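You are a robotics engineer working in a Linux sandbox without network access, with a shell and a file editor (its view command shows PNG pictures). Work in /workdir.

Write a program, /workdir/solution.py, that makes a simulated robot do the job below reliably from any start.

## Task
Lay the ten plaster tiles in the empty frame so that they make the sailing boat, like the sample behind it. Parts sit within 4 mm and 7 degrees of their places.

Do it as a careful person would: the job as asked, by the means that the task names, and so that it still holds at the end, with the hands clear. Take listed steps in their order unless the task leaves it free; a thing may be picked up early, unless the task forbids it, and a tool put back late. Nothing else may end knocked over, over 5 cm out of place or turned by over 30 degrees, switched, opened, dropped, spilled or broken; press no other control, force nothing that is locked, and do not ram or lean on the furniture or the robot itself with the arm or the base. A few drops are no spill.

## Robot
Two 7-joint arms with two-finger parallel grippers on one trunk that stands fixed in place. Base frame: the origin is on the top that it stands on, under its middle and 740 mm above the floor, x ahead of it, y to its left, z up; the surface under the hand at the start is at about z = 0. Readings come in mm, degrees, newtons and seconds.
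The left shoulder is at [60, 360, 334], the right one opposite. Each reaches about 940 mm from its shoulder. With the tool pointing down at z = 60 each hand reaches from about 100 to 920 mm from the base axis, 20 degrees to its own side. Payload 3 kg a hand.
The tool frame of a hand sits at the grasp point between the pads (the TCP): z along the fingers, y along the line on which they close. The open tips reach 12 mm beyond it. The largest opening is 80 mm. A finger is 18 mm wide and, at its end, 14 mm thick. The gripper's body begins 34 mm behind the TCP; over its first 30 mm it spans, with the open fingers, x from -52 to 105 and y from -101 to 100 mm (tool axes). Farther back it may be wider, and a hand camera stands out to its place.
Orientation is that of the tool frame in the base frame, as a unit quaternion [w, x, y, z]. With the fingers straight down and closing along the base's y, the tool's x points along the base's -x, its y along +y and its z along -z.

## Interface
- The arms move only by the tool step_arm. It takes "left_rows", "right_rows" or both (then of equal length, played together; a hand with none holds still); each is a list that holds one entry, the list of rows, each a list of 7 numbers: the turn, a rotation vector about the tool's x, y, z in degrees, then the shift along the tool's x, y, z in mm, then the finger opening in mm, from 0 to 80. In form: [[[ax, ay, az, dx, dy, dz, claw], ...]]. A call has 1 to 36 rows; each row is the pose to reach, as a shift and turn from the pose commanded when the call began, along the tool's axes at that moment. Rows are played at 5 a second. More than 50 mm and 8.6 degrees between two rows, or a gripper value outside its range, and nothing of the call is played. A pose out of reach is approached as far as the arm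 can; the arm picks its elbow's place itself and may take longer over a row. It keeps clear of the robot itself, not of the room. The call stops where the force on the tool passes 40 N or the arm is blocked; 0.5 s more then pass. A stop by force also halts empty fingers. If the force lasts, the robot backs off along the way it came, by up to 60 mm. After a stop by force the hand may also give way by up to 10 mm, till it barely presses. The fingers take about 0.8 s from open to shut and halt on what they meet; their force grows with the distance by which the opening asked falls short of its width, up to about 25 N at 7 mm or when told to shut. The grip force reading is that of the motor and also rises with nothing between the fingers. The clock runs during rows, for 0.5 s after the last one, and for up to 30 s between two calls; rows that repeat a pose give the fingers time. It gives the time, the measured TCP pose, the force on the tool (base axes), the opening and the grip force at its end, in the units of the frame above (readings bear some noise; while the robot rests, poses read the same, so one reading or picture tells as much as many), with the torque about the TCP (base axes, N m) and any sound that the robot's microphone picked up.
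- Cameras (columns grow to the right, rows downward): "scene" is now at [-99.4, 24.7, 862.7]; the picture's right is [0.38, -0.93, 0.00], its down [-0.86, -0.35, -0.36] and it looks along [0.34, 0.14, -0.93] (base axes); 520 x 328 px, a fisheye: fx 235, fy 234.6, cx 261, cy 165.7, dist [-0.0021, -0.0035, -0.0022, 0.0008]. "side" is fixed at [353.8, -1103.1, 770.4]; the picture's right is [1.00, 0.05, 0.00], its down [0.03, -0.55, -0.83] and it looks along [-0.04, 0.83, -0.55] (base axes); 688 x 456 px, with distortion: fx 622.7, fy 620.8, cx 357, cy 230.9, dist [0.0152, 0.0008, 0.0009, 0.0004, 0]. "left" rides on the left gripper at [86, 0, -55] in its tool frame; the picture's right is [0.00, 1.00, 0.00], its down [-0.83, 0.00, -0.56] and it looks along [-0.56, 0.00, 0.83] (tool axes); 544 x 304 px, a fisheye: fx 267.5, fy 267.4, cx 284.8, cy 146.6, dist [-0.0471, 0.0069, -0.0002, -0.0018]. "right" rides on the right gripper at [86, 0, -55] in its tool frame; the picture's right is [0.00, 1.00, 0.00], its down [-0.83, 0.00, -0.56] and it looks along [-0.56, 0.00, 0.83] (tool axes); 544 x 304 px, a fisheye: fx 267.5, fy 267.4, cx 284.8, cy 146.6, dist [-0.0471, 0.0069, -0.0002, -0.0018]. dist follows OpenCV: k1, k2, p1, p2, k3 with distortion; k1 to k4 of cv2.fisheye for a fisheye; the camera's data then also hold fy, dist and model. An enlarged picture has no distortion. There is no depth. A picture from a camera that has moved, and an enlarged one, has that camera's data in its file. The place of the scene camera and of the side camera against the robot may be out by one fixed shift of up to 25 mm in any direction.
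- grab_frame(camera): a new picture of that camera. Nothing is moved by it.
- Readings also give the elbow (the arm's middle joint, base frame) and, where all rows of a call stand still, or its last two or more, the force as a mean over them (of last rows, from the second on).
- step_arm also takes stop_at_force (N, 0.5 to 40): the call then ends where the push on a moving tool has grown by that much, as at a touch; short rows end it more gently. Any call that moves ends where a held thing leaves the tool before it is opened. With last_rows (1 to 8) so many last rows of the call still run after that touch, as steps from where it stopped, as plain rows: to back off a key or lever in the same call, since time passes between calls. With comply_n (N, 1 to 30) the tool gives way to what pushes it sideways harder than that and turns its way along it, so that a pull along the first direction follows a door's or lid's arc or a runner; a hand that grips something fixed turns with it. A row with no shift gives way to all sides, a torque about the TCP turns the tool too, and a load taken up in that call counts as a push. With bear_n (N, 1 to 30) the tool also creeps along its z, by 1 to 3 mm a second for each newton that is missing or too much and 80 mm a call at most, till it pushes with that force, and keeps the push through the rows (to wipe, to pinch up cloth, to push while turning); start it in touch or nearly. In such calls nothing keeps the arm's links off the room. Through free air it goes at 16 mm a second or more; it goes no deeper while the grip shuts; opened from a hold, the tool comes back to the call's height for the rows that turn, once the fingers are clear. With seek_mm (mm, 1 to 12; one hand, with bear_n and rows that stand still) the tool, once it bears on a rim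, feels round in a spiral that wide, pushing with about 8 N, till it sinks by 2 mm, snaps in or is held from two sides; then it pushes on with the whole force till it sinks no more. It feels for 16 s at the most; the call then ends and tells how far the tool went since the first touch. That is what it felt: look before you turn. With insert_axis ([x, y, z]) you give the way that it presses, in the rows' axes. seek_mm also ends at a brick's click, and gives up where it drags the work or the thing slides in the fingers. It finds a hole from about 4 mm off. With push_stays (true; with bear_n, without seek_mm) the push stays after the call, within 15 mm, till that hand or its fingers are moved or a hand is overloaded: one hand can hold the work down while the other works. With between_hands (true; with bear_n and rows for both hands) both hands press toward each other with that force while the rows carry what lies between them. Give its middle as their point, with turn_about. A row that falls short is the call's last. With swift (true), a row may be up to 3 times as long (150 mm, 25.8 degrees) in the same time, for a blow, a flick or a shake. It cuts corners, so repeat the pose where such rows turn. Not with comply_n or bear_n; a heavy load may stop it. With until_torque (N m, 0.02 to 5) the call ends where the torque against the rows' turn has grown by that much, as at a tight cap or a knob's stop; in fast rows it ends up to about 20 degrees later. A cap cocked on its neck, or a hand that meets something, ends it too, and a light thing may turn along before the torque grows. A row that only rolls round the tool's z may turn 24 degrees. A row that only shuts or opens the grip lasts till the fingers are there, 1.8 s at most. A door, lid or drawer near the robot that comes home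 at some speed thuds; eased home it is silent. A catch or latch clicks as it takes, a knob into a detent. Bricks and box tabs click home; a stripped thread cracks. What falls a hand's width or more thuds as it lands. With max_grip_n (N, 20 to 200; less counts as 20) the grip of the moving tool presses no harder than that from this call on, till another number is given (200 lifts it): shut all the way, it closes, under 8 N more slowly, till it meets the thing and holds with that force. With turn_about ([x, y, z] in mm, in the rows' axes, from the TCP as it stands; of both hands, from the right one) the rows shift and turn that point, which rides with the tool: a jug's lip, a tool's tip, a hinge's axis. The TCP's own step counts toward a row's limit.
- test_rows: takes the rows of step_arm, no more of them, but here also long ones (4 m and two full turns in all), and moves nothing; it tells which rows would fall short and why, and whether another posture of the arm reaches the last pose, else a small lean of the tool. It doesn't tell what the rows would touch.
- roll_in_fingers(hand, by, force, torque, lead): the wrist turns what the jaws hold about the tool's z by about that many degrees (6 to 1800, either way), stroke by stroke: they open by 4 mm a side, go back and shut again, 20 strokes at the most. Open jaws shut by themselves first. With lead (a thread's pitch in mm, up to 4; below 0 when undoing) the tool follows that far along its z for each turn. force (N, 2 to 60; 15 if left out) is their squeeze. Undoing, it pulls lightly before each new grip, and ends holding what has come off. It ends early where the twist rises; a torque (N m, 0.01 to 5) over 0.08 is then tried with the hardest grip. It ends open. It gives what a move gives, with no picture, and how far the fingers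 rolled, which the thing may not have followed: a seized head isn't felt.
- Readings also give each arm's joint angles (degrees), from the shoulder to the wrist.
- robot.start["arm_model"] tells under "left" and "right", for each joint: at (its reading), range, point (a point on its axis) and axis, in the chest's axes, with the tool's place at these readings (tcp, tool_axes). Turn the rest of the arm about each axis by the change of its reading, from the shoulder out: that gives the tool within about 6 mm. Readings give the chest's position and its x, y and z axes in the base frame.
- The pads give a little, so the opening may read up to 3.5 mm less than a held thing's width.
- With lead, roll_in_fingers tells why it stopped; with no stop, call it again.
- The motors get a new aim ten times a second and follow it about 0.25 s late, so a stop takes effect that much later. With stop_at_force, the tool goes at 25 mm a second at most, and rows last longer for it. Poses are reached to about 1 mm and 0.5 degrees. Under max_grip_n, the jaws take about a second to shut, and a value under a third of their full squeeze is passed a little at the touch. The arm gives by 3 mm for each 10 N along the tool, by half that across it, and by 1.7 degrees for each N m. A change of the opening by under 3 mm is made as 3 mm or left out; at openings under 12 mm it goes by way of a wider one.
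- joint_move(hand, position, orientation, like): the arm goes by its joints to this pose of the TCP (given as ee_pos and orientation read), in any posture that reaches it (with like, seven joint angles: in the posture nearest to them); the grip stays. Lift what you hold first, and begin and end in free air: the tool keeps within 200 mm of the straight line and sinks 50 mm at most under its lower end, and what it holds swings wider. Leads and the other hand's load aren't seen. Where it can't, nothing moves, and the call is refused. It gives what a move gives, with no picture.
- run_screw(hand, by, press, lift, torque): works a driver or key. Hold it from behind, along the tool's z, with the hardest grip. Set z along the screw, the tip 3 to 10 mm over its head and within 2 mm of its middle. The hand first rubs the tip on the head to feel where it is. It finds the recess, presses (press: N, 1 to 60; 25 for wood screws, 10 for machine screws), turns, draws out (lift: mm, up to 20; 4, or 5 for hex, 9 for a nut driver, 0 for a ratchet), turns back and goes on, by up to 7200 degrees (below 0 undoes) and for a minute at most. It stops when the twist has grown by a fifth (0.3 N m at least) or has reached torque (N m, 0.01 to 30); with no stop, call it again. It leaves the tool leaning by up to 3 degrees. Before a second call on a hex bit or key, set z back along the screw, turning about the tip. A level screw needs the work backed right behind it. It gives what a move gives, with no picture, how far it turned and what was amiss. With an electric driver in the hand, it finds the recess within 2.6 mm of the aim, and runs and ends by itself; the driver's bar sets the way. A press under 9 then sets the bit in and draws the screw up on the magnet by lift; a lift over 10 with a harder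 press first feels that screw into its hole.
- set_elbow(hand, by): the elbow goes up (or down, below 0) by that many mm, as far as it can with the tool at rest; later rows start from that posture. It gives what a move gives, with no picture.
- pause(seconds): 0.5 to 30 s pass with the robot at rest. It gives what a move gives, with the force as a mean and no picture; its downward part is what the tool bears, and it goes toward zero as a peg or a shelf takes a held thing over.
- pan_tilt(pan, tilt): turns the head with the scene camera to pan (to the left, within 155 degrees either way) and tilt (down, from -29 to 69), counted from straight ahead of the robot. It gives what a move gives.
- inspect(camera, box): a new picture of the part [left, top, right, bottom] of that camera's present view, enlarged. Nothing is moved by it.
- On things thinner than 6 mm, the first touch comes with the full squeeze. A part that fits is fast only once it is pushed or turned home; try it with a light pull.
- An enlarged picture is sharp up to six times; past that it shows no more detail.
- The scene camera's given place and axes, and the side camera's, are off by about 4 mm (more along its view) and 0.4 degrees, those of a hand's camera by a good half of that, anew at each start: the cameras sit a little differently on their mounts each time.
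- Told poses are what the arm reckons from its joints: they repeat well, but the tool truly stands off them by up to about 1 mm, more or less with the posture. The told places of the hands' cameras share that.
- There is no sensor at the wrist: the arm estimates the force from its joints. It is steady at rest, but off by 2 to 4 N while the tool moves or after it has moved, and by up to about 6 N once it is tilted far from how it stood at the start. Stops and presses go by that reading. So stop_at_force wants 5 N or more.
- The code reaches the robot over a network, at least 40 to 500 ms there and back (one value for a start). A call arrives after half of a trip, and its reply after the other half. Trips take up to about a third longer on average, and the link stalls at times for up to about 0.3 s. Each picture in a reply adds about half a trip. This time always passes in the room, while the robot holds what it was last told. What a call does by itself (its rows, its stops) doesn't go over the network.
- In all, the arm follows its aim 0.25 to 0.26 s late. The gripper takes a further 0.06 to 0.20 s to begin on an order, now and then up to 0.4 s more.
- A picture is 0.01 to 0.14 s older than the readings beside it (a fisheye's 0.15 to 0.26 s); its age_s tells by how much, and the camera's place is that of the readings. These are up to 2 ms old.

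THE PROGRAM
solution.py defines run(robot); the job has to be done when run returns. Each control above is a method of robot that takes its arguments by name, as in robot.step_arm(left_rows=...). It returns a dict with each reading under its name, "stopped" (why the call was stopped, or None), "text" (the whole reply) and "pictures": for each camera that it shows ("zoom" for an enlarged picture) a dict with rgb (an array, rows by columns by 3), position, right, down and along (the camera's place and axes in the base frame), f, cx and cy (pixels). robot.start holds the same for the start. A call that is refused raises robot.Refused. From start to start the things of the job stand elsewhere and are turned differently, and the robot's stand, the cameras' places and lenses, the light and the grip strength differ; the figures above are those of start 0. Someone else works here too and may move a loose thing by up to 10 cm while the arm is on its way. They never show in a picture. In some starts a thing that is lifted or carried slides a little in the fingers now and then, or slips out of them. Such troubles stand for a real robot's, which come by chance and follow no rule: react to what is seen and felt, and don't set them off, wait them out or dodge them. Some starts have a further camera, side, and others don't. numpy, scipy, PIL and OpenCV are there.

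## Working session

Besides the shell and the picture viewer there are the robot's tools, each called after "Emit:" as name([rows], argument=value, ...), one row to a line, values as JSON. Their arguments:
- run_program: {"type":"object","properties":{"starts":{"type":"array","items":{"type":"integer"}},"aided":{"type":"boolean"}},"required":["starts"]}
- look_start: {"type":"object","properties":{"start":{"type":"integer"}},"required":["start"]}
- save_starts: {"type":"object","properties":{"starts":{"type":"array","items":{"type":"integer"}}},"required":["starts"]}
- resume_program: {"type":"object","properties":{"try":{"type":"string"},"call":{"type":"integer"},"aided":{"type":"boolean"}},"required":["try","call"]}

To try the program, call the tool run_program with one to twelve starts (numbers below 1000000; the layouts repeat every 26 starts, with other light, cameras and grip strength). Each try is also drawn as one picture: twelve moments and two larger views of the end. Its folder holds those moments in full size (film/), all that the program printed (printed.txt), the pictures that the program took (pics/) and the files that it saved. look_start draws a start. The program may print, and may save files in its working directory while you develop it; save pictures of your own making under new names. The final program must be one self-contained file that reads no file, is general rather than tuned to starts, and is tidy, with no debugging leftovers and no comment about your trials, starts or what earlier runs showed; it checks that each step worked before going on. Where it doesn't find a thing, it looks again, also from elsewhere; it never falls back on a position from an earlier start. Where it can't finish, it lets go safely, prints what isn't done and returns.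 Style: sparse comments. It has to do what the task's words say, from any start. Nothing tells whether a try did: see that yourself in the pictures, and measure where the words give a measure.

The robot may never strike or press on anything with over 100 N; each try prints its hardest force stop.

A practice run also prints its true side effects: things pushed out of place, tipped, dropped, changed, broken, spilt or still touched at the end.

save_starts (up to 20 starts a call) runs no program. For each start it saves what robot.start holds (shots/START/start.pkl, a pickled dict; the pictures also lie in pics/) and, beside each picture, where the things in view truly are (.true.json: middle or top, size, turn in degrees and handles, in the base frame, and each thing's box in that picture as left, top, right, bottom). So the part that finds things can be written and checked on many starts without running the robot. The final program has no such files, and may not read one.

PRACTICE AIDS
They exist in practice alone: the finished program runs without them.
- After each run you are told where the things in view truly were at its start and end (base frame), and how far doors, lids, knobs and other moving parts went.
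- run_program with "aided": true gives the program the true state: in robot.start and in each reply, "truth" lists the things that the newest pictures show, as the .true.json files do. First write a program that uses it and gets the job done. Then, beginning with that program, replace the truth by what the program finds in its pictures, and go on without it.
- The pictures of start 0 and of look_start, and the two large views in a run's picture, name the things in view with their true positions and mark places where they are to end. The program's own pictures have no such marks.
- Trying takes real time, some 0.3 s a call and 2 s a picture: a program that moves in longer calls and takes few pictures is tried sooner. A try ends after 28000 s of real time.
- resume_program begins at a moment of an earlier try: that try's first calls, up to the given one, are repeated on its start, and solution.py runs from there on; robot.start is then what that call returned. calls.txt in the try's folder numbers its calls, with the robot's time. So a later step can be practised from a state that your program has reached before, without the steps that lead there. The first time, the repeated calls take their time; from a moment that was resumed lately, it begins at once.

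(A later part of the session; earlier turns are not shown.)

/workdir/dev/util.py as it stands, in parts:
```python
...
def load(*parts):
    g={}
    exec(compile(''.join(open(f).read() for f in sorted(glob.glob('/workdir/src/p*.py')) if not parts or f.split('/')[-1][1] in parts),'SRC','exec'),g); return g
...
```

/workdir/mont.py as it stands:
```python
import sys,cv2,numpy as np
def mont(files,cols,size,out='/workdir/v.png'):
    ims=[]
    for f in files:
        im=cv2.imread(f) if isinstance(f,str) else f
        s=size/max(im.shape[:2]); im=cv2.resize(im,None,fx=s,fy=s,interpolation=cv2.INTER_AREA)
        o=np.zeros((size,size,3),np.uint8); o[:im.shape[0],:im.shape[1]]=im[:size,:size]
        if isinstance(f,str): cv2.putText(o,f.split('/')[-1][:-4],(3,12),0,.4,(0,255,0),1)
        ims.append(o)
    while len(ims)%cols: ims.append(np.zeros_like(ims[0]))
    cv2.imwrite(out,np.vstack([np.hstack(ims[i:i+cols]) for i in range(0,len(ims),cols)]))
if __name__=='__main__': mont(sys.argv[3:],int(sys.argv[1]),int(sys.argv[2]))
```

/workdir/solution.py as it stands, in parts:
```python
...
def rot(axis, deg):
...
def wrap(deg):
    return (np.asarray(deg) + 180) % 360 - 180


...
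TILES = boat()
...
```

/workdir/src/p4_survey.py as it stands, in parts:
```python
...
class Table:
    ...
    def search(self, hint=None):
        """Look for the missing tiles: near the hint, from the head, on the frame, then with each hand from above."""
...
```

View /workdir/runs/036_start137/film.png

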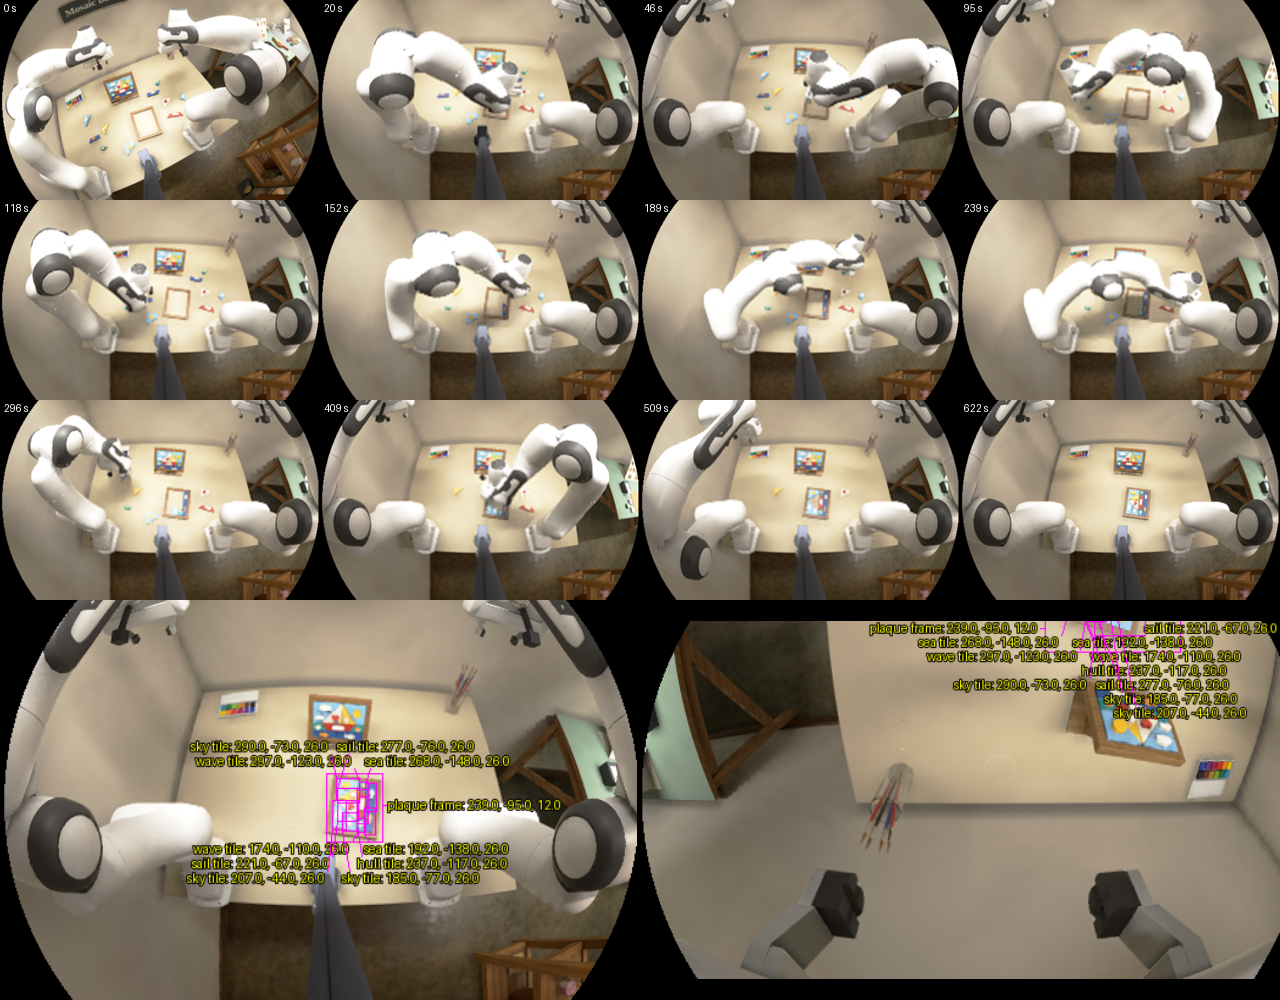

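```bash
cd /workdir; f=$(ls shots/0/pics/*.true.json | head -1); head -c 700 $f; echo; python - <<'EOF'
import json,glob
for d in range(26):
    fr=sa=None
    for f in glob.glob(f'shots/{d}/pics/*.true.json'):
        j=json.load(open(f))
        L=j if isinstance(j,list) else j.get('things',j)
        for t in L:
            if t['name']=='plaque frame': fr=t
            if t['name']=='sample plaque': sa=t
    g=lambda t: None if t is None else [v for k,v in t.items() if k not in('name','box','handles') and 'size' not in k and 'box' not in k]
    print(d,g(fr),g(sa))
EOF
cat > meas.py <<'EOF'
import numpy as np, sys
# frame (x, y, yaw), then ten tiles (x, y, yaw) in the order the tool lists them
runs = {
131:[(297,67,-100),(255,115,-100),(243,39,-100),(282,132,-99),(266,9,-100),(274,69,-101),(324,84,-100),(315,29,-100),(316,119,-100),(348,98,-100),(316,15,-100)],
132:[(250,-32,-15),(197,-70,-15),(274,-88,-15),(185,-41,-15),(305,-67,-15),(246,-54,-14),(235,-2,-14),(289,-16,-14),(199,-9,-14),(223,22,-14),(303,-16,-15)],
133:[(277,-44,-100),(236,6,-100),(224,-71,-100),(264,21,-100),(247,-101,-100),(256,-42,-101),(307,-26,-100),(296,-81,-100),(296,9,-100),(329,-13,-100),(298,-95,-100)],
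134:[(301,79,-76),(243,106,-76),(263,32,-76),(262,132,-75),(295,14,-76),(278,73,-76),(319,106,-76),(332,52,-76),(297,135,-75),(335,129,-76),(341,39,-76)],
135:[(272,-29,17),(248,-89,17),(320,-65,17),(220,-71,17),(337,-31,17),(279,-51,17),(243,-13,17),(297,2,17),(216,-38,17),(220,2,17),(308,12,18)],
136:[(257,-21,-143),(261,43,-143),(201,-3,-143),(292,35,-144),(195,-41,-143),(247,-4,-144),(291,-29,-143),(246,-61,-143),(308,4,-144),(316,-34,-143),(237,-72,-144)],
137:[(239,-95,-8),(192,-138,-8),(268,-148,-8),(174,-110,-8),(297,-123,-8),(237,-117,-8),(221,-67,-8),(277,-76,-9),(185,-77,-8),(207,-44,-9),(290,-73,-9)],
138:[(292,78,-16),(239,42,-16),(314,22,-16),(226,71,-16),(345,42,-15),(287,57,-16),(278,108,-16),(330,93,-15),(241,103,-16),(266,133,-16),(345,94,-16)],
139:[(288,188,-76),(230,215,-76),(250,140,-76),(249,241,-76),(283,123,-76),(266,181,-76),(308,215,-77),(319,162,-76),(285,243,-76),(323,237,-76),(328,148,-76)],
140:[(240,-75,179),(282,-26,179),(205,-26,180),(301,-51,179),(178,-54,180),(239,-53,180),(261,-101,179),(207,-100,180),(295,-86,180),(280,-121,180),(193,-104,179)]}
import solution as S
order=[0,1,2,3,4,8,9,5,6,7]
want=[]
for i in order:
    t=S.TILES[i]; o=t.outline+t.home[:2,3]; want.append((o.min(0)+o.max(0))/2)
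want=np.array(want)
for k,r in runs.items():
    r=np.array(r,float); R=S.rot(2,r[0,2])[:2,:2]
    loc=(r[1:,:2]-r[0,:2])@R
    print(k,'worst mm %.1f'%np.linalg.norm(loc-want,axis=1).max(),'worst deg %.0f'%np.abs(S.wrap(r[1:,2]-r[0,2])).max())
EOF
python meas.py
```

```text
{"time_s": 0.0, "things": [{"name": "plaque frame", "centre": [257.0, -16.0, 12.0], "size": [202.0, 160.0, 24.0], "yaw": -104.0, "tilt": 0, "foot_top_z": [0.0, 24.0], "box": [88, -140, 289, -46]}, {"name": "sea tile", "centre": [339.0, 313.0, 12.0], "size": [85.0, 27.0, 24.0], "yaw": 108.0, "tilt": 0, "foot_top_z": [0.0, 24.0], "box": [413, -101, 497, -35]}, {"name": "sea tile", "centre": [449.0, -249.0, 12.0], "size": [95.0, 30.0, 24.0], "yaw": -77.0, "tilt": 0, "foot_top_z": [0.0, 24.0], "box": [46, -10, 94, 40]}, {"name": "wave tile", "centre": [374.0, -351.0, 12.0], "size": [45.0, 28.0, 24.0], "yaw": -26.0, "tilt": 0, "foot_top_z": [0.0, 24.0], "box": [21, -31, 51, 11]}, {"name": "wave t
0 [[257.0, -16.0, 12.0], -104.0, 0, [0.0, 24.0]] [[521.0, -29.0, 93.0], -86.0, 0, [0.0, 185.0]]
1 [[297.0, 67.0, 12.0], -100.0, 0, [0.0, 24.0]] [[548.0, 168.0, 93.0], -62.0, 0, [0.0, 185.0]]
2 [[250.0, -32.0, 12.0], -15.0, 0, [0.0, 24.0]] [[551.0, -85.0, 93.0], -101.0, 0, [0.0, 185.0]]
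3 [[277.0, -44.0, 12.0], -100.0, 0, [0.0, 24.0]] [[562.0, -19.0, 93.0], -82.0, 0, [0.0, 185.0]]
4 [[301.0, 76.0, 12.0], -76.0, 0, [0.0, 24.0]] [[546.0, 4.0, 93.0], -97.0, 0, [0.0, 185.0]]
5 [[272.0, -29.0, 12.0], 17.0, 0, [0.0, 24.0]] [[555.0, 114.0, 93.0], -71.0, 0, [0.0, 185.0]]
6 [[257.0, -21.0, 12.0], -143.0, 0, [0.0, 24.0]] [[568.0, 29.0, 93.0], -102.0, 0, [0.0, 185.0]]
7 [[239.0, -95.0, 12.0], 172.0, 0, [0.0, 24.0]] [[522.0, -48.0, 93.0], -95.0, 0, [0.0, 185.0]]
8 [[292.0, 78.0, 12.0], -16.0, 0, [0.0, 24.0]] [[598.0, 85.0, 93.0], -105.0, 0, [0.0, 185.0]]
9 [[288.0, 188.0, 12.0], -76.0, 0, [0.0, 24.0]] [[547.0, 85.0, 93.0], -88.0, 0, [0.0, 185.0]]
10 [[239.0, -75.0, 12.0], 180.0, 0, [0.0, 24.0]] [[588.0, -127.0, 93.0], -100.0, 0, [0.0, 185.0]]
11 [[256.0, 57.0, 12.0], -169.0, 0, [0.0, 24.0]] [[533.0, 136.0, 93.0], -98.0, 0, [0.0, 185.0]]
12 [[330.0, 79.0, 12.0], -4.0, 0, [0.0, 24.0]] None
13 [[276.0, 108.0, 12.0], -80.0, 0, [0.0, 24.0]] [[572.0, 158.0, 93.0], -118.0, 0, [0.0, 185.0]]
14 [[288.0, 57.0, 12.0], 168.0, 0, [0.0, 24.0]] None
15 [[327.0, -81.0, 12.0], 54.0, 0, [0.0, 24.0]] [[569.0, 46.0, 93.0], -68.0, 0, [0.0, 185.0]]
16 [[264.0, -21.0, 12.0], -153.0, 0, [0.0, 24.0]] [[571.0, 52.0, 93.0], -100.0, 0, [0.0, 185.0]]
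17 [[261.0, 68.0, 12.0], 100.0, 0, [0.0, 24.0]] [[579.0, 104.0, 93.0], -71.0, 0, [0.0, 185.0]]
18 [[298.0, 19.0, 12.0], -74.0, 0, [0.0, 24.0]] [[526.0, 65.0, 93.0], -73.0, 0, [0.0, 185.0]]
19 [[296.0, 176.0, 12.0], 158.0, 0, [0.0, 24.0]] [[591.0, 263.0, 93.0], -121.0, 0, [0.0, 185.0]]
20 [[260.0, 115.0, 12.0], -103.0, 0, [0.0, 24.0]] [[542.0, 87.0, 93.0], -65.0, 0, [0.0, 185.0]]
21 [[310.0, -12.0, 12.0], -82.0, 0, [0.0, 24.0]] [[585.0, -82.0, 93.0], -73.0, 0, [0.0, 185.0]]
22 [[269.0, 150.0, 12.0], -12.0, 0, [0.0, 24.0]] [[562.0, 59.0, 93.0], -119.0, 0, [0.0, 185.0]]
23 [[307.0, 7.0, 12.0], 3.0, 0, [0.0, 24.0]] [[586.0, -38.0, 93.0], -74.0, 0, [0.0, 185.0]]
24 [[339.0, 22.0, 12.0], -88.0, 0, [0.0, 24.0]] [[580.0, -45.0, 93.0], -64.0, 0, [0.0, 185.0]]
25 [[352.0, 95.0, 12.0], -92.0, 0, [0.0, 24.0]] [[573.0, 145.0, 93.0], -119.0, 0, [0.0, 185.0]]
131 worst mm 3.6 worst deg 1
132 worst mm 2.5 worst deg 1
133 worst mm 2.1 worst deg 1
134 worst mm 3.8 worst deg 1
135 worst mm 4.9 worst deg 1
136 worst mm 3.5 worst deg 1
137 worst mm 3.9 worst deg 1
138 worst mm 2.4 worst deg 1
139 worst mm 3.5 worst deg 1
140 worst mm 2.5 worst deg 1
```

```bash
cd /workdir; cat >> meas.py <<'EOF'
np.set_printoptions(precision=1,suppress=True,linewidth=200)
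L=[]
for k,r in runs.items():
    r=np.array(r,float); R=S.rot(2,r[0,2])[:2,:2]
    L.append((r[1:,:2]-r[0,:2])@R)
L=np.array(L)
for j,i in enumerate(order):
    o=S.TILES[i].outline
    print(S.TILES[i].name.ljust(22),'want',want[j],'size',np.ptp(o,axis=0),'mean',L[:,j].mean(0)-want[j]); print('   dx',L[:,j,0]-want[j,0],'\n   dy',L[:,j,1]-want[j,1])
EOF
python meas.py | tail -30; python - <<'EOF'
import json,glob
for d in (0,1,2):
  seen=set()
  for f in glob.glob(f'/workdir/shots/{d}/pics/*.true.json'):
    for t in json.load(open(f))['things']:
        if 'tile' in t['name'] and tuple(t['centre']) not in seen:
            seen.add(tuple(t['centre'])); print(d,t['name'],t['size'],t['yaw'])
EOF
ls dev; grep -n "def " dev/util.py
```

```text
orange-fish sea tile   want [-40.2 -48.9] size [86.5 27. ] mean [-0.7 -0.6]
   dx [ 0.3 -1.1 -1.9  0.  -0.3 -1.5 -0.3 -0.8  0.  -0.9] 
   dy [-0.8 -1.5 -0.1 -0.8 -1.4  0.2 -0.2 -0.3 -0.8 -0.8]
white-fish sea tile    want [ 35.2 -47.5] size [96.5 29.9] mean [ 1.  -0.6]
   dx [ 1.7  2.5  0.6  1.2  0.2 -1.3  0.9  1.4  2.2  0.6] 
   dy [-0.8 -0.4  0.  -0.7 -1.  -0.6 -0.9 -0.3 -1.  -0.9]
shell wave tile        want [-60.2 -23.7] size [46.4 27.6] mean [-1.1 -1.2]
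   dx [-1.2 -0.2 -1.5 -0.6 -1.8 -1.4 -2.  -1.3 -0.6 -0.3] 
   dy [-2.4 -1.9 -0.4 -1.4 -1.3 -0.  -0.2 -1.3 -1.4 -1.4]
star wave tile         want [ 60.3 -19.4] size [46.3 27.4] mean [ 1.4 -0.9]
   dx [2.2 1.9 1.  1.3 1.3 1.3 1.  0.6 1.6 2.1] 
   dy [-1.  -0.2 -0.2 -2.1 -1.5 -1.9 -0.2 -0.6 -1.2 -0.5]
hull tile              want [  1.  -21.1] size [111.8  29.3] mean [-0.1 -1. ]
   dx [ 1.1  0.9  0.7 -0.7 -0.7 -3.2  0.1  0.   0.5  0.4] 
   dy [-1.9 -1.2  0.1 -2.7 -2.   1.5 -0.9 -0.4 -1.9 -0.9]
heart sail tile        want [-23.7  26.4] size [62.3 70.4] mean [ 1.6 -1.3]
   dx [2.2 1.4 0.7 1.8 0.6 1.3 1.9 1.9 2.3 2.2] 
   dy [-2.8 -1.3 -0.  -2.4 -2.6  0.4 -1.2 -1.4 -0.5 -0.8]
flower sail tile       want [32.8 27.3] size [48.5 68.2] mean [ 0.6 -2.8]
   dx [ 1.5  0.8  0.4  0.9  0.2  0.1  2.2 -0.4 -0.  -0.2] 
   dy [-2.9 -1.7 -2.1 -3.7 -4.9 -1.9 -3.1 -2.4 -3.5 -1.7]
small-cloud sky tile   want [-54.3  10.4] size [58.4 40. ] mean [-1.1 -0.7]
   dx [-0.2 -0.9 -1.2 -1.  -1.9 -1.5 -1.7 -1.6  0.2 -0.9] 
   dy [-0.7 -1.4 -0.9 -0.7 -2.6  0.3 -0.1 -0.4 -0.  -0.4]
large-cloud sky tile   want [-38.3  44.9] size [90.3 35.1] mean [-1.5  0.5]
   dx [-1.1 -1.7 -1.2 -2.  -2.3 -1.  -0.5 -1.8 -0.8 -2.5] 
   dy [-0.1  0.2  0.9  0.2 -0.1  1.   1.1  0.8  0.9  0.4]
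sun sky tile           want [46.3 28.5] size [74.4 67.9] mean [1.  0.5]
   dx [1.7 0.8 0.3 2.2 0.2 0.4 1.2 0.3 2.2 0.2] 
   dy [-0.8  0.6  1.   0.6  0.1  0.2  0.3  1.4  0.6  1.3]
0 sea tile [85.0, 27.0, 24.0] 108.0
0 sea tile [95.0, 30.0, 24.0] -77.0
0 wave tile [45.0, 28.0, 24.0] -26.0
0 wave tile [44.0, 27.0, 24.0] -25.0
0 hull tile [108.0, 29.0, 24.0] 85.0
0 sail tile [60.0, 67.0, 24.0] 167.0
0 sail tile [47.0, 64.0, 24.0] -76.0
0 sky tile [56.0, 40.0, 24.0] -50.0
0 sky tile [88.0, 35.0, 24.0] -51.0
0 sky tile [73.0, 68.0, 24.0] -12.0
1 sea tile [85.0, 27.0, 24.0] -84.0
1 sea tile [95.0, 30.0, 24.0] 92.0
1 wave tile [45.0, 28.0, 24.0] 142.0
1 wave tile [44.0, 27.0, 24.0] -27.0
1 hull tile [108.0, 29.0, 24.0] 116.0
1 sail tile [60.0, 67.0, 24.0] 47.0
1 sail tile [47.0, 64.0, 24.0] -145.0
1 sky tile [56.0, 40.0, 24.0] 54.0
1 sky tile [88.0, 35.0, 24.0] -102.0
1 sky tile [73.0, 68.0, 24.0] 178.0
2 sea tile [85.0, 27.0, 24.0] 70.0
2 sea tile [95.0, 30.0, 24.0] 122.0
2 wave tile [45.0, 28.0, 24.0] 149.0
2 wave tile [44.0, 27.0, 24.0] -105.0
2 hull tile [108.0, 29.0, 24.0] 106.0
2 sail tile [60.0, 67.0, 24.0] -2.0
2 sail tile [47.0, 64.0, 24.0] -144.0
2 sky tile [56.0, 40.0, 24.0] -55.0
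2 sky tile [88.0, 35.0, 24.0] -116.0
2 sky tile [73.0, 68.0, 24.0] 0.0
T13.pkl
ba13.pkl
base.py
cam.py
col.py
kin.py
layout.pkl
rolltest.py
stand.py
tail.py
util.py
6:def load(*parts):
10:def truth(s):
15:def tile_pose(g,i,t):
18:def draw(g,view,items,z=2):
25:def pic(g,run,n,fix=None):
29:def fits(g,run):
33:        def get(r=r):
```

```bash
cd /workdir; cat >> meas.py <<'EOF'
print('--- corrected for blunted tips')
true=np.array([(85,27),(95,30),(45,28),(44,27),(108,29),(60,67),(47,64),(56,40),(88,35),(73,68)],float)
size=np.array([np.ptp(S.TILES[i].outline,axis=0) for i in order])
# which end of the box is an acute tip (+1 high end, -1 low end, 0 both or neither)
tip=np.array([(1,0),(-1,0),(1,0),(-1,0),(0,0),(-1,1),(1,1),(1,0),(1,0),(-1,0)])
want2=want-tip*(size-true)/2
E=np.linalg.norm(L-want2,axis=2)
for j,i in enumerate(order): print(S.TILES[i].name.ljust(22),(L[:,j]-want2[j]).mean(0),E[:,j])
print('per run',E.max(1))
EOF
python meas.py | tail -12; python - <<'EOF'
import glob,re,numpy as np
res={}
for f in sorted(glob.glob('/workdir/runs/0[23]*_start*/log.txt')):
    last={}
    for l in open(f):
        m=re.search(r'check (\d) (.{12}) ([\d.]+) \[([^\]]+)\]',l)
        if m and int(m[1])>=2 and float(m[3])>0.6:
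            v=np.array(m[4].split(),float); last[m[2]]=v
    if len(last)==10:
        w=max(last,key=lambda k:np.hypot(*last[k][:2]))
        res[f]=np.hypot(*last[w][:2]); print(f.split('/')[3],w,'%.1f'%res[f],'deg %.1f'%max(abs(v[5]) for v in last.values()),end=' | ')
print(); print(np.sort(list(res.values())).round(1))
EOF
```

```text
--- corrected for blunted tips
orange-fish sea tile   [ 0.1 -0.6] [1.2 1.5 1.2 1.1 1.5 0.8 0.4 0.3 1.1 0.8]
white-fish sea tile    [ 0.2 -0.6] [1.3 1.7 0.2 0.9 1.1 2.2 0.9 0.7 1.7 0.9]
shell wave tile        [-0.4 -1.2] [2.4 1.9 0.9 1.4 1.7 0.7 1.3 1.4 1.4 1.5]
star wave tile         [ 0.2 -0.9] [1.5 0.7 0.3 2.1 1.5 1.9 0.3 0.8 1.2 1. ]
hull tile              [-0.1 -1. ] [2.2 1.5 0.7 2.7 2.1 3.5 1.  0.4 2.  1. ]
heart sail tile        [0.5 0.4] [1.6 0.4 1.7 1.  1.1 2.1 0.9 0.8 1.7 1.4]
flower sail tile       [ 1.3 -0.7] [2.4 1.6 1.1 2.3 3.  0.8 3.1 0.4 1.5 0.7]
small-cloud sky tile   [ 0.1 -0.7] [1.2 1.4 0.9 0.8 2.7 0.4 0.5 0.6 1.4 0.5]
large-cloud sky tile   [-0.3  0.5] [0.1 0.6 0.9 0.8 1.2 1.  1.3 1.  1.  1.4]
sun sky tile           [0.2 0.5] [1.2 0.6 1.1 1.6 0.6 0.3 0.6 1.5 1.6 1.4]
per run [2.4 1.9 1.7 2.7 3.  3.5 3.1 1.5 2.  1.5]

[]
```

```bash
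cd /workdir; tail -12 runs/035_start130/log.txt | cut -c1-200; python - <<'EOF'
import glob,re,numpy as np
res={}
for f in sorted(glob.glob('/workdir/runs/0[23]*_start*/log.txt')):
    last={}
    for l in open(f):
        m=re.search(r'check (\d) (.*?) +([\d.]+) \[([^\]]+)\]',l)
        if m and int(m[1])>=2 and float(m[3])>0.6:
            v=np.array(m[4].split(),float); last[m[2]]=v
    if len(last)>=10:
        w=max(last,key=lambda k:np.hypot(*last[k][:2]))
        res[f]=np.hypot(*last[w][:2]); print(f.split('/')[3],w,'%.1f'%res[f],'deg %.1f'%max(abs(v[5]) for v in last.values()),end=' | ')
print(); print(np.sort(list(res.values())).round(1))
EOF
```

```text
[347 p109 510s] frame 0.97 [-0.03 -0.93 -0.07  0.17 -0.01  0.01] [0.1  0.08 0.16 0.1  0.11 0.06]
[351 p111 516s] frame 1.0 [-0.31  0.67  0.08 -0.17  0.01 -0.03] [0.1  0.08 0.12 0.13 0.11 0.07]
[351 p111 516s]   check 2 orange-fish  0.93 [ 0.12 -0.06 -0.32  4.8   0.5  -0.11] 1.75 [0.2  0.2  0.31 0.84 0.81 0.29]
[351 p111 516s]   check 2 white-fish s 1.0 [ 1.   -0.2   0.28  2.33  0.52 -0.13] 1.13 [0.24 0.21 0.31 0.92 0.39 0.26]
[351 p111 516s]   check 2 shell wave t 1.0 [ 0.2  -1.06 -0.11  0.19 -1.17  0.63] 0.53 [0.23 0.29 0.34 1.26 1.19 0.51]
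[351 p111 516s]   check 2 star wave ti 0.97 [ 1.17 -0.29 -0.13  0.6   1.68 -0.23] 0.79 [0.39 0.4  0.38 1.56 0.98 1.03]
[351 p111 516s]   check 2 hull tile 0.73 [ 0.49 -1.53  1.14 -2.96  0.32  0.15] 2.11 [0.17 0.36 0.32 1.56 0.32 0.15]
[351 p111 516s]   check 2 small-cloud  1.0 [-0.64 -0.11 -0.2  -0.66 -0.41 -0.06] 0.56 [0.14 0.17 0.2  0.71 0.82 0.29]
[351 p111 516s]   check 2 large-cloud  1.0 [-0.23  0.64 -0.31 -0.42 -0.18 -0.34] 0.54 [0.12 0.15 0.17 0.64 0.44 0.17]
[351 p111 516s]   check 2 sun sky tile 0.99 [ 1.39  1.1   0.05 -0.8   0.84 -0.1 ] 0.75 [0.26 0.15 0.28 0.43 0.33 0.23]
[351 p111 516s]   check 2 heart sail t 1.0 [ 0.44 -0.32  0.14 -0.65  0.51  0.09] 0.75 [0.15 0.17 0.21 0.61 0.67 0.16]
[351 p111 516s]   check 2 flower sail  0.86 [ 2.59  0.67  0.37 -1.76  0.01 -0.13] 1.2 [0.54 0.27 0.49 1.18 1.19 0.34]
022_start30 shell wave t 1.9 deg 1.8 | 022_start31 heart sail t 2.0 deg 0.7 | 022_start39 flower sail 1.7 deg 0.4 | 023_start29 flower sail 2.1 deg 1.2 | 023_start34 star wave ti 1.9 deg 0.7 | 023_start35 large-cloud 1.4 deg 0.8 | 023_start39 heart sail t 1.7 deg 0.6 | 024_start56 flower sail 2.2 deg 0.8 | 024_start57 hull tile 1.4 deg 1.2 | 024_start58 flower sail 2.2 deg 1.2 | 024_start59 flower sail 2.3 deg 1.0 | 024_start63 flower sail 2.6 deg 0.6 | 024_start64 large-cloud 1.7 deg 0.8 | 026_start78 orange-fish 2.0 deg 1.6 | 026_start79 flower sail 2.2 deg 0.6 | 026_start88 heart sail t 2.2 deg 1.0 | 026_start92 flower sail 2.3 deg 0.5 | 026_start93 flower sail 2.4 deg 0.7 | 026_start94 hull tile 2.3 deg 1.1 | 026_start95 flower sail 2.4 deg 0.5 | 028_start100 hull tile 2.1 deg 0.6 | 028_start101 flower sail 2.0 deg 0.8 | 028_start102 star wave ti 1.6 deg 0.9 | 028_start80 shell wave t 1.6 deg 0.8 | 028_start96 flower sail 2.6 deg 0.9 | 028_start97 flower sail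 2.8 deg 0.3 | 028_start98 flower sail 2.1 deg 0.6 | 028_start99 sun sky tile 1.5 deg 1.5 | 029_start103 flower sail 1.4 deg 1.2 | 029_start110 flower sail 2.0 deg 0.7 | 029_start115 hull tile 1.8 deg 1.1 | 029_start118 hull tile 1.5 deg 0.5 | 029_start119 hull tile 1.6 deg 0.8 | 029_start120 star wave ti 2.8 deg 1.2 | 035_start112 flower sail 3.3 deg 0.4 | 035_start114 flower sail 1.6 deg 0.6 | 035_start121 hull tile 2.2 deg 0.7 | 035_start123 flower sail 2.4 deg 0.7 | 035_start124 heart sail t 2.5 deg 0.6 | 035_start125 flower sail 2.2 deg 0.8 | 035_start127 flower sail 2.7 deg 0.7 | 035_start128 flower sail 2.5 deg 1.4 | 035_start130 flower sail 2.7 deg 0.6 | 
[1.4 1.4 1.4 1.5 1.5 1.6 1.6 1.6 1.6 1.7 1.7 1.7 1.8 1.9 1.9 2.  2.  2.
 2.  2.1 2.1 2.1 2.2 2.2 2.2 2.2 2.2 2.2 2.3 2.3 2.3 2.4 2.4 2.4 2.5 2.5
 2.6 2.6 2.7 2.7 2.8 2.8 3.3]
```

```bash
cd /workdir; cat pv.py; wc -l runs/036_start135/calls.txt; sed -n 1,6p runs/036_start135/calls.txt | cut -c1-220; grep -n -i "stop\|touch" runs/036_start135/calls.txt | cut -c1-200 | head -20; ls runs/036_start135/pics | wc -l; grep -h -A0 "seats" runs/035_start1*/log.txt | awk 'NR%10==9||NR%10==0' | cut -c1-100 | head -20
```

```text
import sys,glob,cv2,numpy as np
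def sheet(ims,cols=3,w=480,out='/workdir/v.png'):
    ims=[cv2.resize(i,None,fx=min(w/i.shape[1],w*.8/i.shape[0]),fy=min(w/i.shape[1],w*.8/i.shape[0]),interpolation=cv2.INTER_AREA) for i in ims]
    cols=min(cols,len(ims)); rows=[]
    for k in range(0,len(ims),cols):
        r=ims[k:k+cols]; H=max(i.shape[0] for i in r); o=np.zeros((H,cols*w,3),np.uint8)
        for j,i in enumerate(r): o[:i.shape[0],j*w:j*w+i.shape[1]]=i[:,:w]
        rows.append(o)
    cv2.imwrite(out,np.vstack(rows))
if __name__=='__main__':
    ims=[]
    for a in sys.argv[1:]:
        run,ns=a.split(':')
        for n in ns.split(','):
            im=cv2.imread(glob.glob(f'/workdir/runs/{run}/pics/{int(n):03d}_*.png')[0]); cv2.putText(im,n,(3,18),0,.7,(0,255,0),2); ims.append(im)
    sheet(ims)
551 runs/036_start135/calls.txt
1 0.1 s grab_frame
2 0.5 s grab_frame
3 2.4 s step_arm
4 4.6 s joint_move
5 6.4 s step_arm
6 8.0 s joint_move
298
[234 p66 427s] seats [0.8 0. ] [-0.8  0.8] 1.06 0.33
--
[407 p118 727s] seats [ 0.2 -0.2] [0. 0.] 2.2 1.94
--
[195 p57 274s] seats [0.4 0. ] [-0.8  0.8] 1.13 0.33
--
[368 p111 485s] seats [0.2 0. ] [0. 0.] 1.92 1.82
--
[196 p56 262s] seats [0. 0.] [-0.8  0.8] 1.13 0.33
--
[340 p100 438s] seats [-0.2  0.2] [0. 0.] 1.41 1.2
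--
[208 p64 286s] seats [0. 0.] [-0.8  0.8] 1.13 0.33
--
[421 p127 568s] seats [ 1.2 -0.2] [0. 0.] 1.68 0.72
--
[231 p63 402s] seats [0.2 0.2] [-0.8  0.8] 0.86 0.33
--
[409 p109 697s] seats [0.8 1. ] [1.6 0.2] 1.18 0.35
--
```

View /workdir/runs/036_start135/film.png

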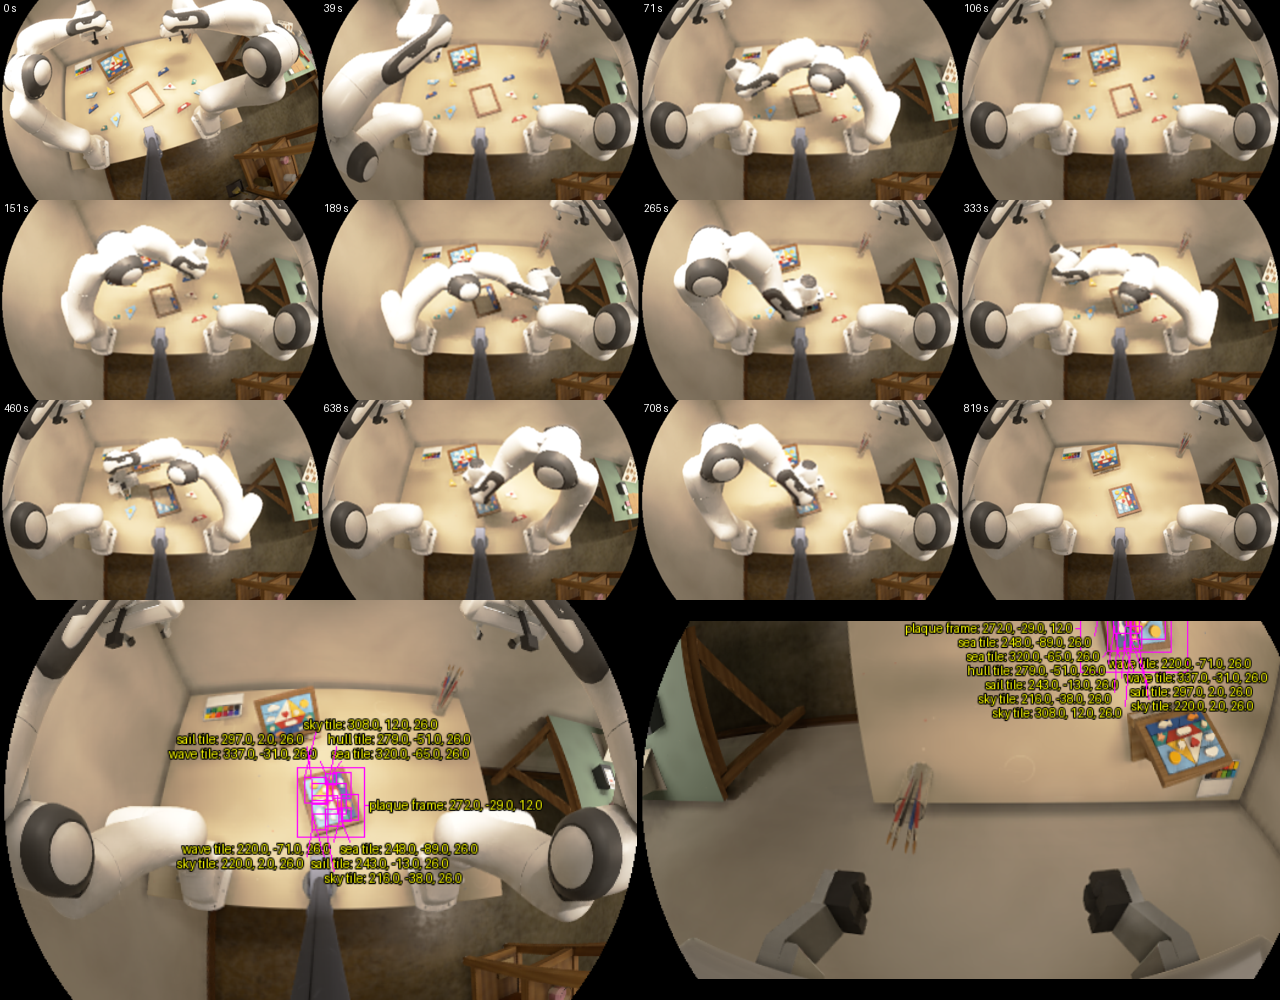

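```bash
cd /workdir; ls runs/036_start135/pics | head -4; cat runs/036_start135/pics/080_*.json | head -c 600; echo; python - <<'EOF'
import json,glob
for f in sorted(glob.glob('/workdir/runs/036_start135/pics/*.json')):
    j=json.load(open(f)); n=int(f.split('/')[-1][:3])
    if 66<=n<=118: print(n,f.split('_')[-1][:-5],[round(v) for v in j['position']],end=' | ')
EOF
```

```text
000_left.json
000_left.png
000_right.json
000_right.png

66 right [164, -113, 113] | 74 zoom [156, -119, 128] | 75 right [156, -119, 128] | 83 zoom [385, -136, 134] | 90 zoom [384, -135, 82] | 95 zoom [253, -117, 134] | 96 left [253, -117, 134] | 98 zoom [254, -115, 116] | 99 left [254, -115, 116] | 105 zoom [387, -132, 136] | 116 zoom [496, -265, 134] | cat: 'runs/036_start135/pics/080_*.json': No such file or directory
```

```bash
cd /workdir; python - <<'EOF'
import json,glob
T={int(l.split()[0]):l.split()[1] for l in open('/workdir/runs/036_start135/calls.txt')}
for f in sorted(glob.glob('/workdir/runs/036_start135/pics/*.json')):
    j=json.load(open(f)); n=int(f.split('/')[-1][:3])
    if 300<float(T.get(n,0))<560: print(n,T[n],f.split('_')[-1][:-5],[round(v) for v in j['position']],end=' | ')
EOF
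```

```text
207 301.3 zoom [298, -251, 83] | 212 308.2 zoom [290, -9, 134] | 213 308.5 left [290, -9, 134] | 215 310.8 zoom [293, -8, 113] | 216 311.0 left [293, -8, 113] | 219 316.9 zoom [292, -9, 112] | 220 318.4 left [292, -8, 112] | 225 325.5 zoom [285, -246, 148] | 235 341.5 zoom [146, -171, 135] | 242 351.9 zoom [144, -169, 82] | 246 357.0 zoom [125, -61, 134] | 247 357.2 left [125, -61, 134] | 249 359.9 zoom [127, -59, 115] | 250 361.2 left [127, -59, 115] | 257 374.4 zoom [125, -61, 140] | 258 375.7 left [125, -61, 140] | 265 391.1 zoom [410, 255, 133] | 271 398.8 zoom [408, 253, 82] | 275 404.0 zoom [297, 27, 134] | 276 406.4 right [297, 28, 134] | 279 412.6 zoom [294, 27, 115] | 280 412.9 right [294, 27, 115] | 283 415.4 zoom [296, 25, 114] | 284 415.8 right [296, 25, 114] | 289 424.0 zoom [407, 254, 134] | 302 448.1 zoom [407, 254, 134] | 306 453.4 zoom [411, 260, 134] | 312 462.9 zoom [411, 260, 82] | 319 474.7 zoom [296, 28, 134] | 320 476.2 left [296, 28, 134] | 322 478.7 zoom [296, 28, 112] | 323 483.1 left [296, 28, 112] | 329 490.2 zoom [295, 29, 140] | 330 491.7 left [295, 29, 140] | 337 502.9 zoom [256, 238, 74] | 343 511.0 zoom [256, 236, 22] | 348 519.7 zoom [392, 251, 74] | 358 534.5 zoom [254, 238, 49] | 366 548.6 zoom [257, 240, 74] | 373 558.9 zoom [258, 242, 22] | 
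```

```bash
cd /workdir; python pv.py 036_start135:265,271,275,279,283,289,302,306,312; sed -n 271,312p runs/036_start135/calls.txt | tr '\n' ';'
```

```text
271 398.8 s step_arm;272 400.1 s step_arm;273 401.7 s step_arm;274 401.9 s inspect;275 404.0 s step_arm;276 406.4 s joint_move;277 408.6 s joint_move;278 411.5 s joint_move;279 412.6 s step_arm;280 412.9 s inspect;281 413.2 s grab_frame;282 415.1 s step_arm;283 415.4 s inspect;284 415.8 s grab_frame;285 417.9 s step_arm;286 419.2 s step_arm;287 421.4 s step_arm;288 422.7 s step_arm;289 424.0 s step_arm;290 424.2 s inspect;291 424.6 s grab_frame;292 430.4 s joint_move;293 433.1 s joint_move;294 436.6 s joint_move;295 439.6 s joint_move;296 440.5 s step_arm;297 440.7 s inspect;298 442.6 s step_arm;299 444.1 s step_arm;300 445.3 s step_arm;301 446.6 s step_arm;302 448.1 s step_arm;303 448.4 s inspect;304 450.5 s step_arm;305 452.4 s joint_move;306 453.4 s joint_move;307 454.6 s step_arm;308 454.8 s inspect;309 457.9 s step_arm;310 460.2 s step_arm;311 461.6 s step_arm;312 462.9 s step_arm;
```

View /workdir/v.png

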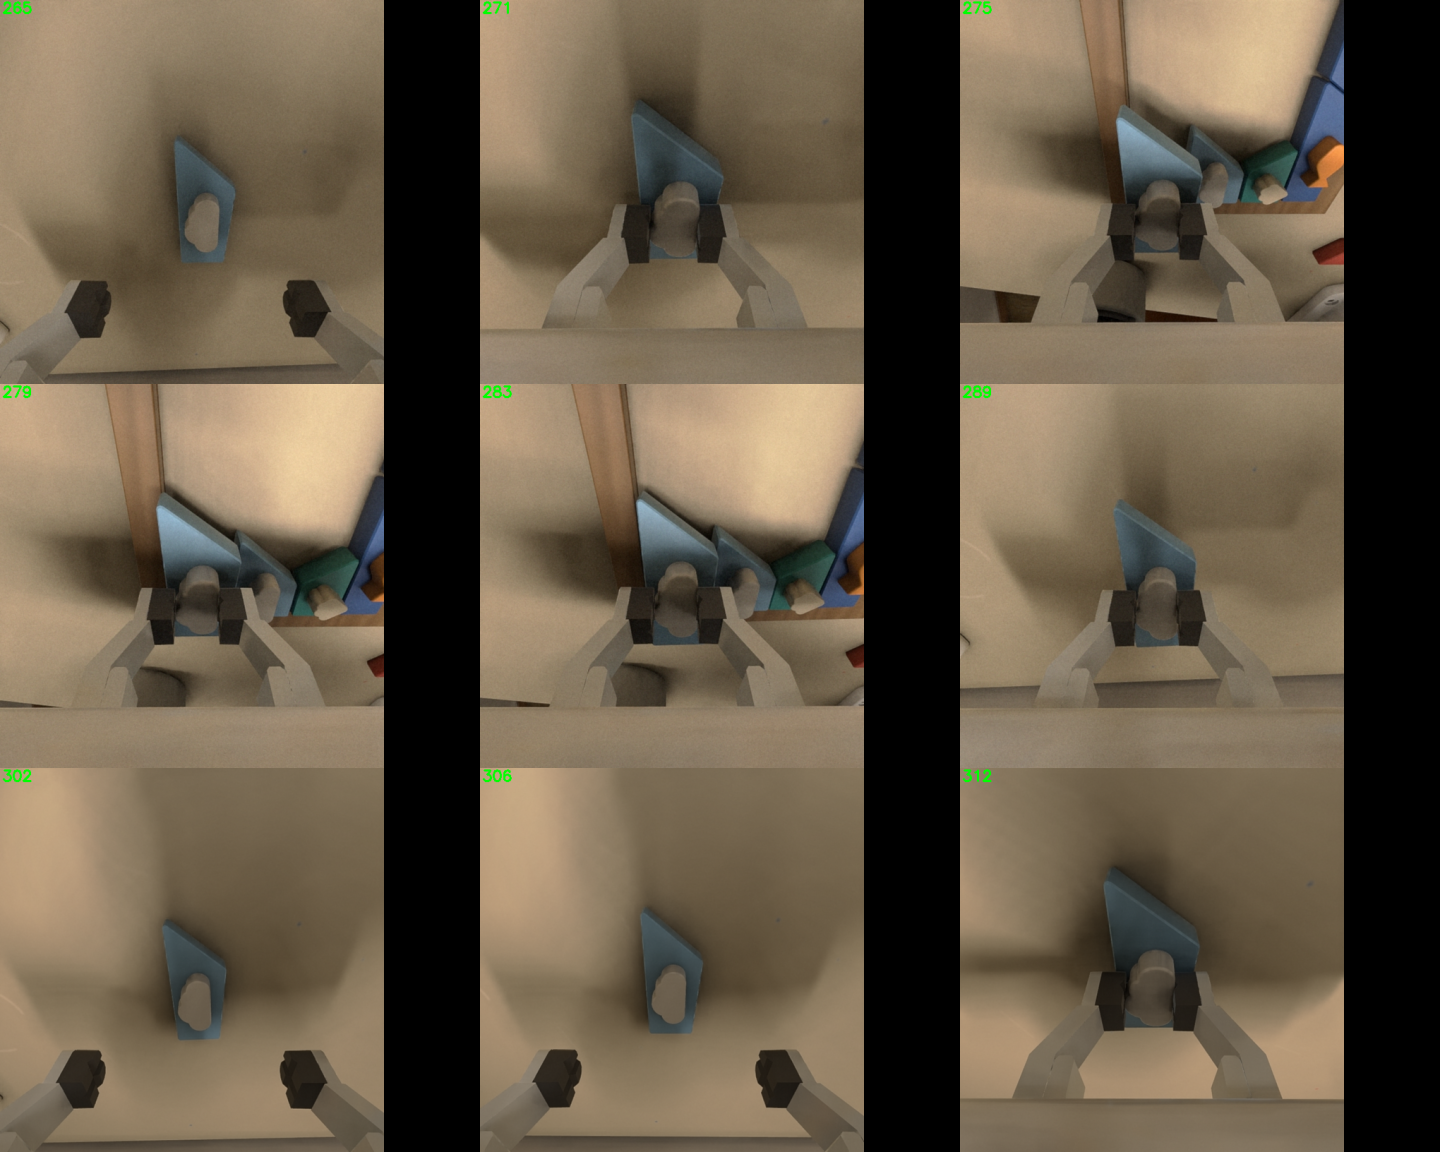

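```bash
cd /workdir; python - <<'EOF'
import json,glob
for f in sorted(glob.glob('/workdir/runs/036_start135/pics/*.json')):
    j=json.load(open(f)); n=int(f.split('/')[-1][:3])
    if 336<n<460: print(n,f.split('_')[-1][:-5],[round(v) for v in j['position']],end=' | ')
EOF
python pv.py 036_start135:337,343,348,358,366,373
```

```text
337 zoom [256, 238, 74] | 343 zoom [256, 236, 22] | 348 zoom [392, 251, 74] | 358 zoom [254, 238, 49] | 366 zoom [257, 240, 74] | 373 zoom [258, 242, 22] | 377 zoom [389, 256, 74] | 386 zoom [257, 243, 52] | 395 zoom [249, 222, 86] | 401 zoom [250, 221, 35] | 405 zoom [325, 109, 87] | 420 zoom [217, 244, 133] | 426 zoom [220, 253, 81] | 432 zoom [389, -101, 134] | 433 right [389, -101, 134] | 435 zoom [387, -101, 115] | 436 right [387, -101, 115] | 442 zoom [391, -102, 139] | 443 right [391, -102, 139] | 450 zoom [313, -143, 186] | 451 left [313, -143, 186] | 454 zoom [301, 5, 185] | 455 left [301, 5, 185] | 
```

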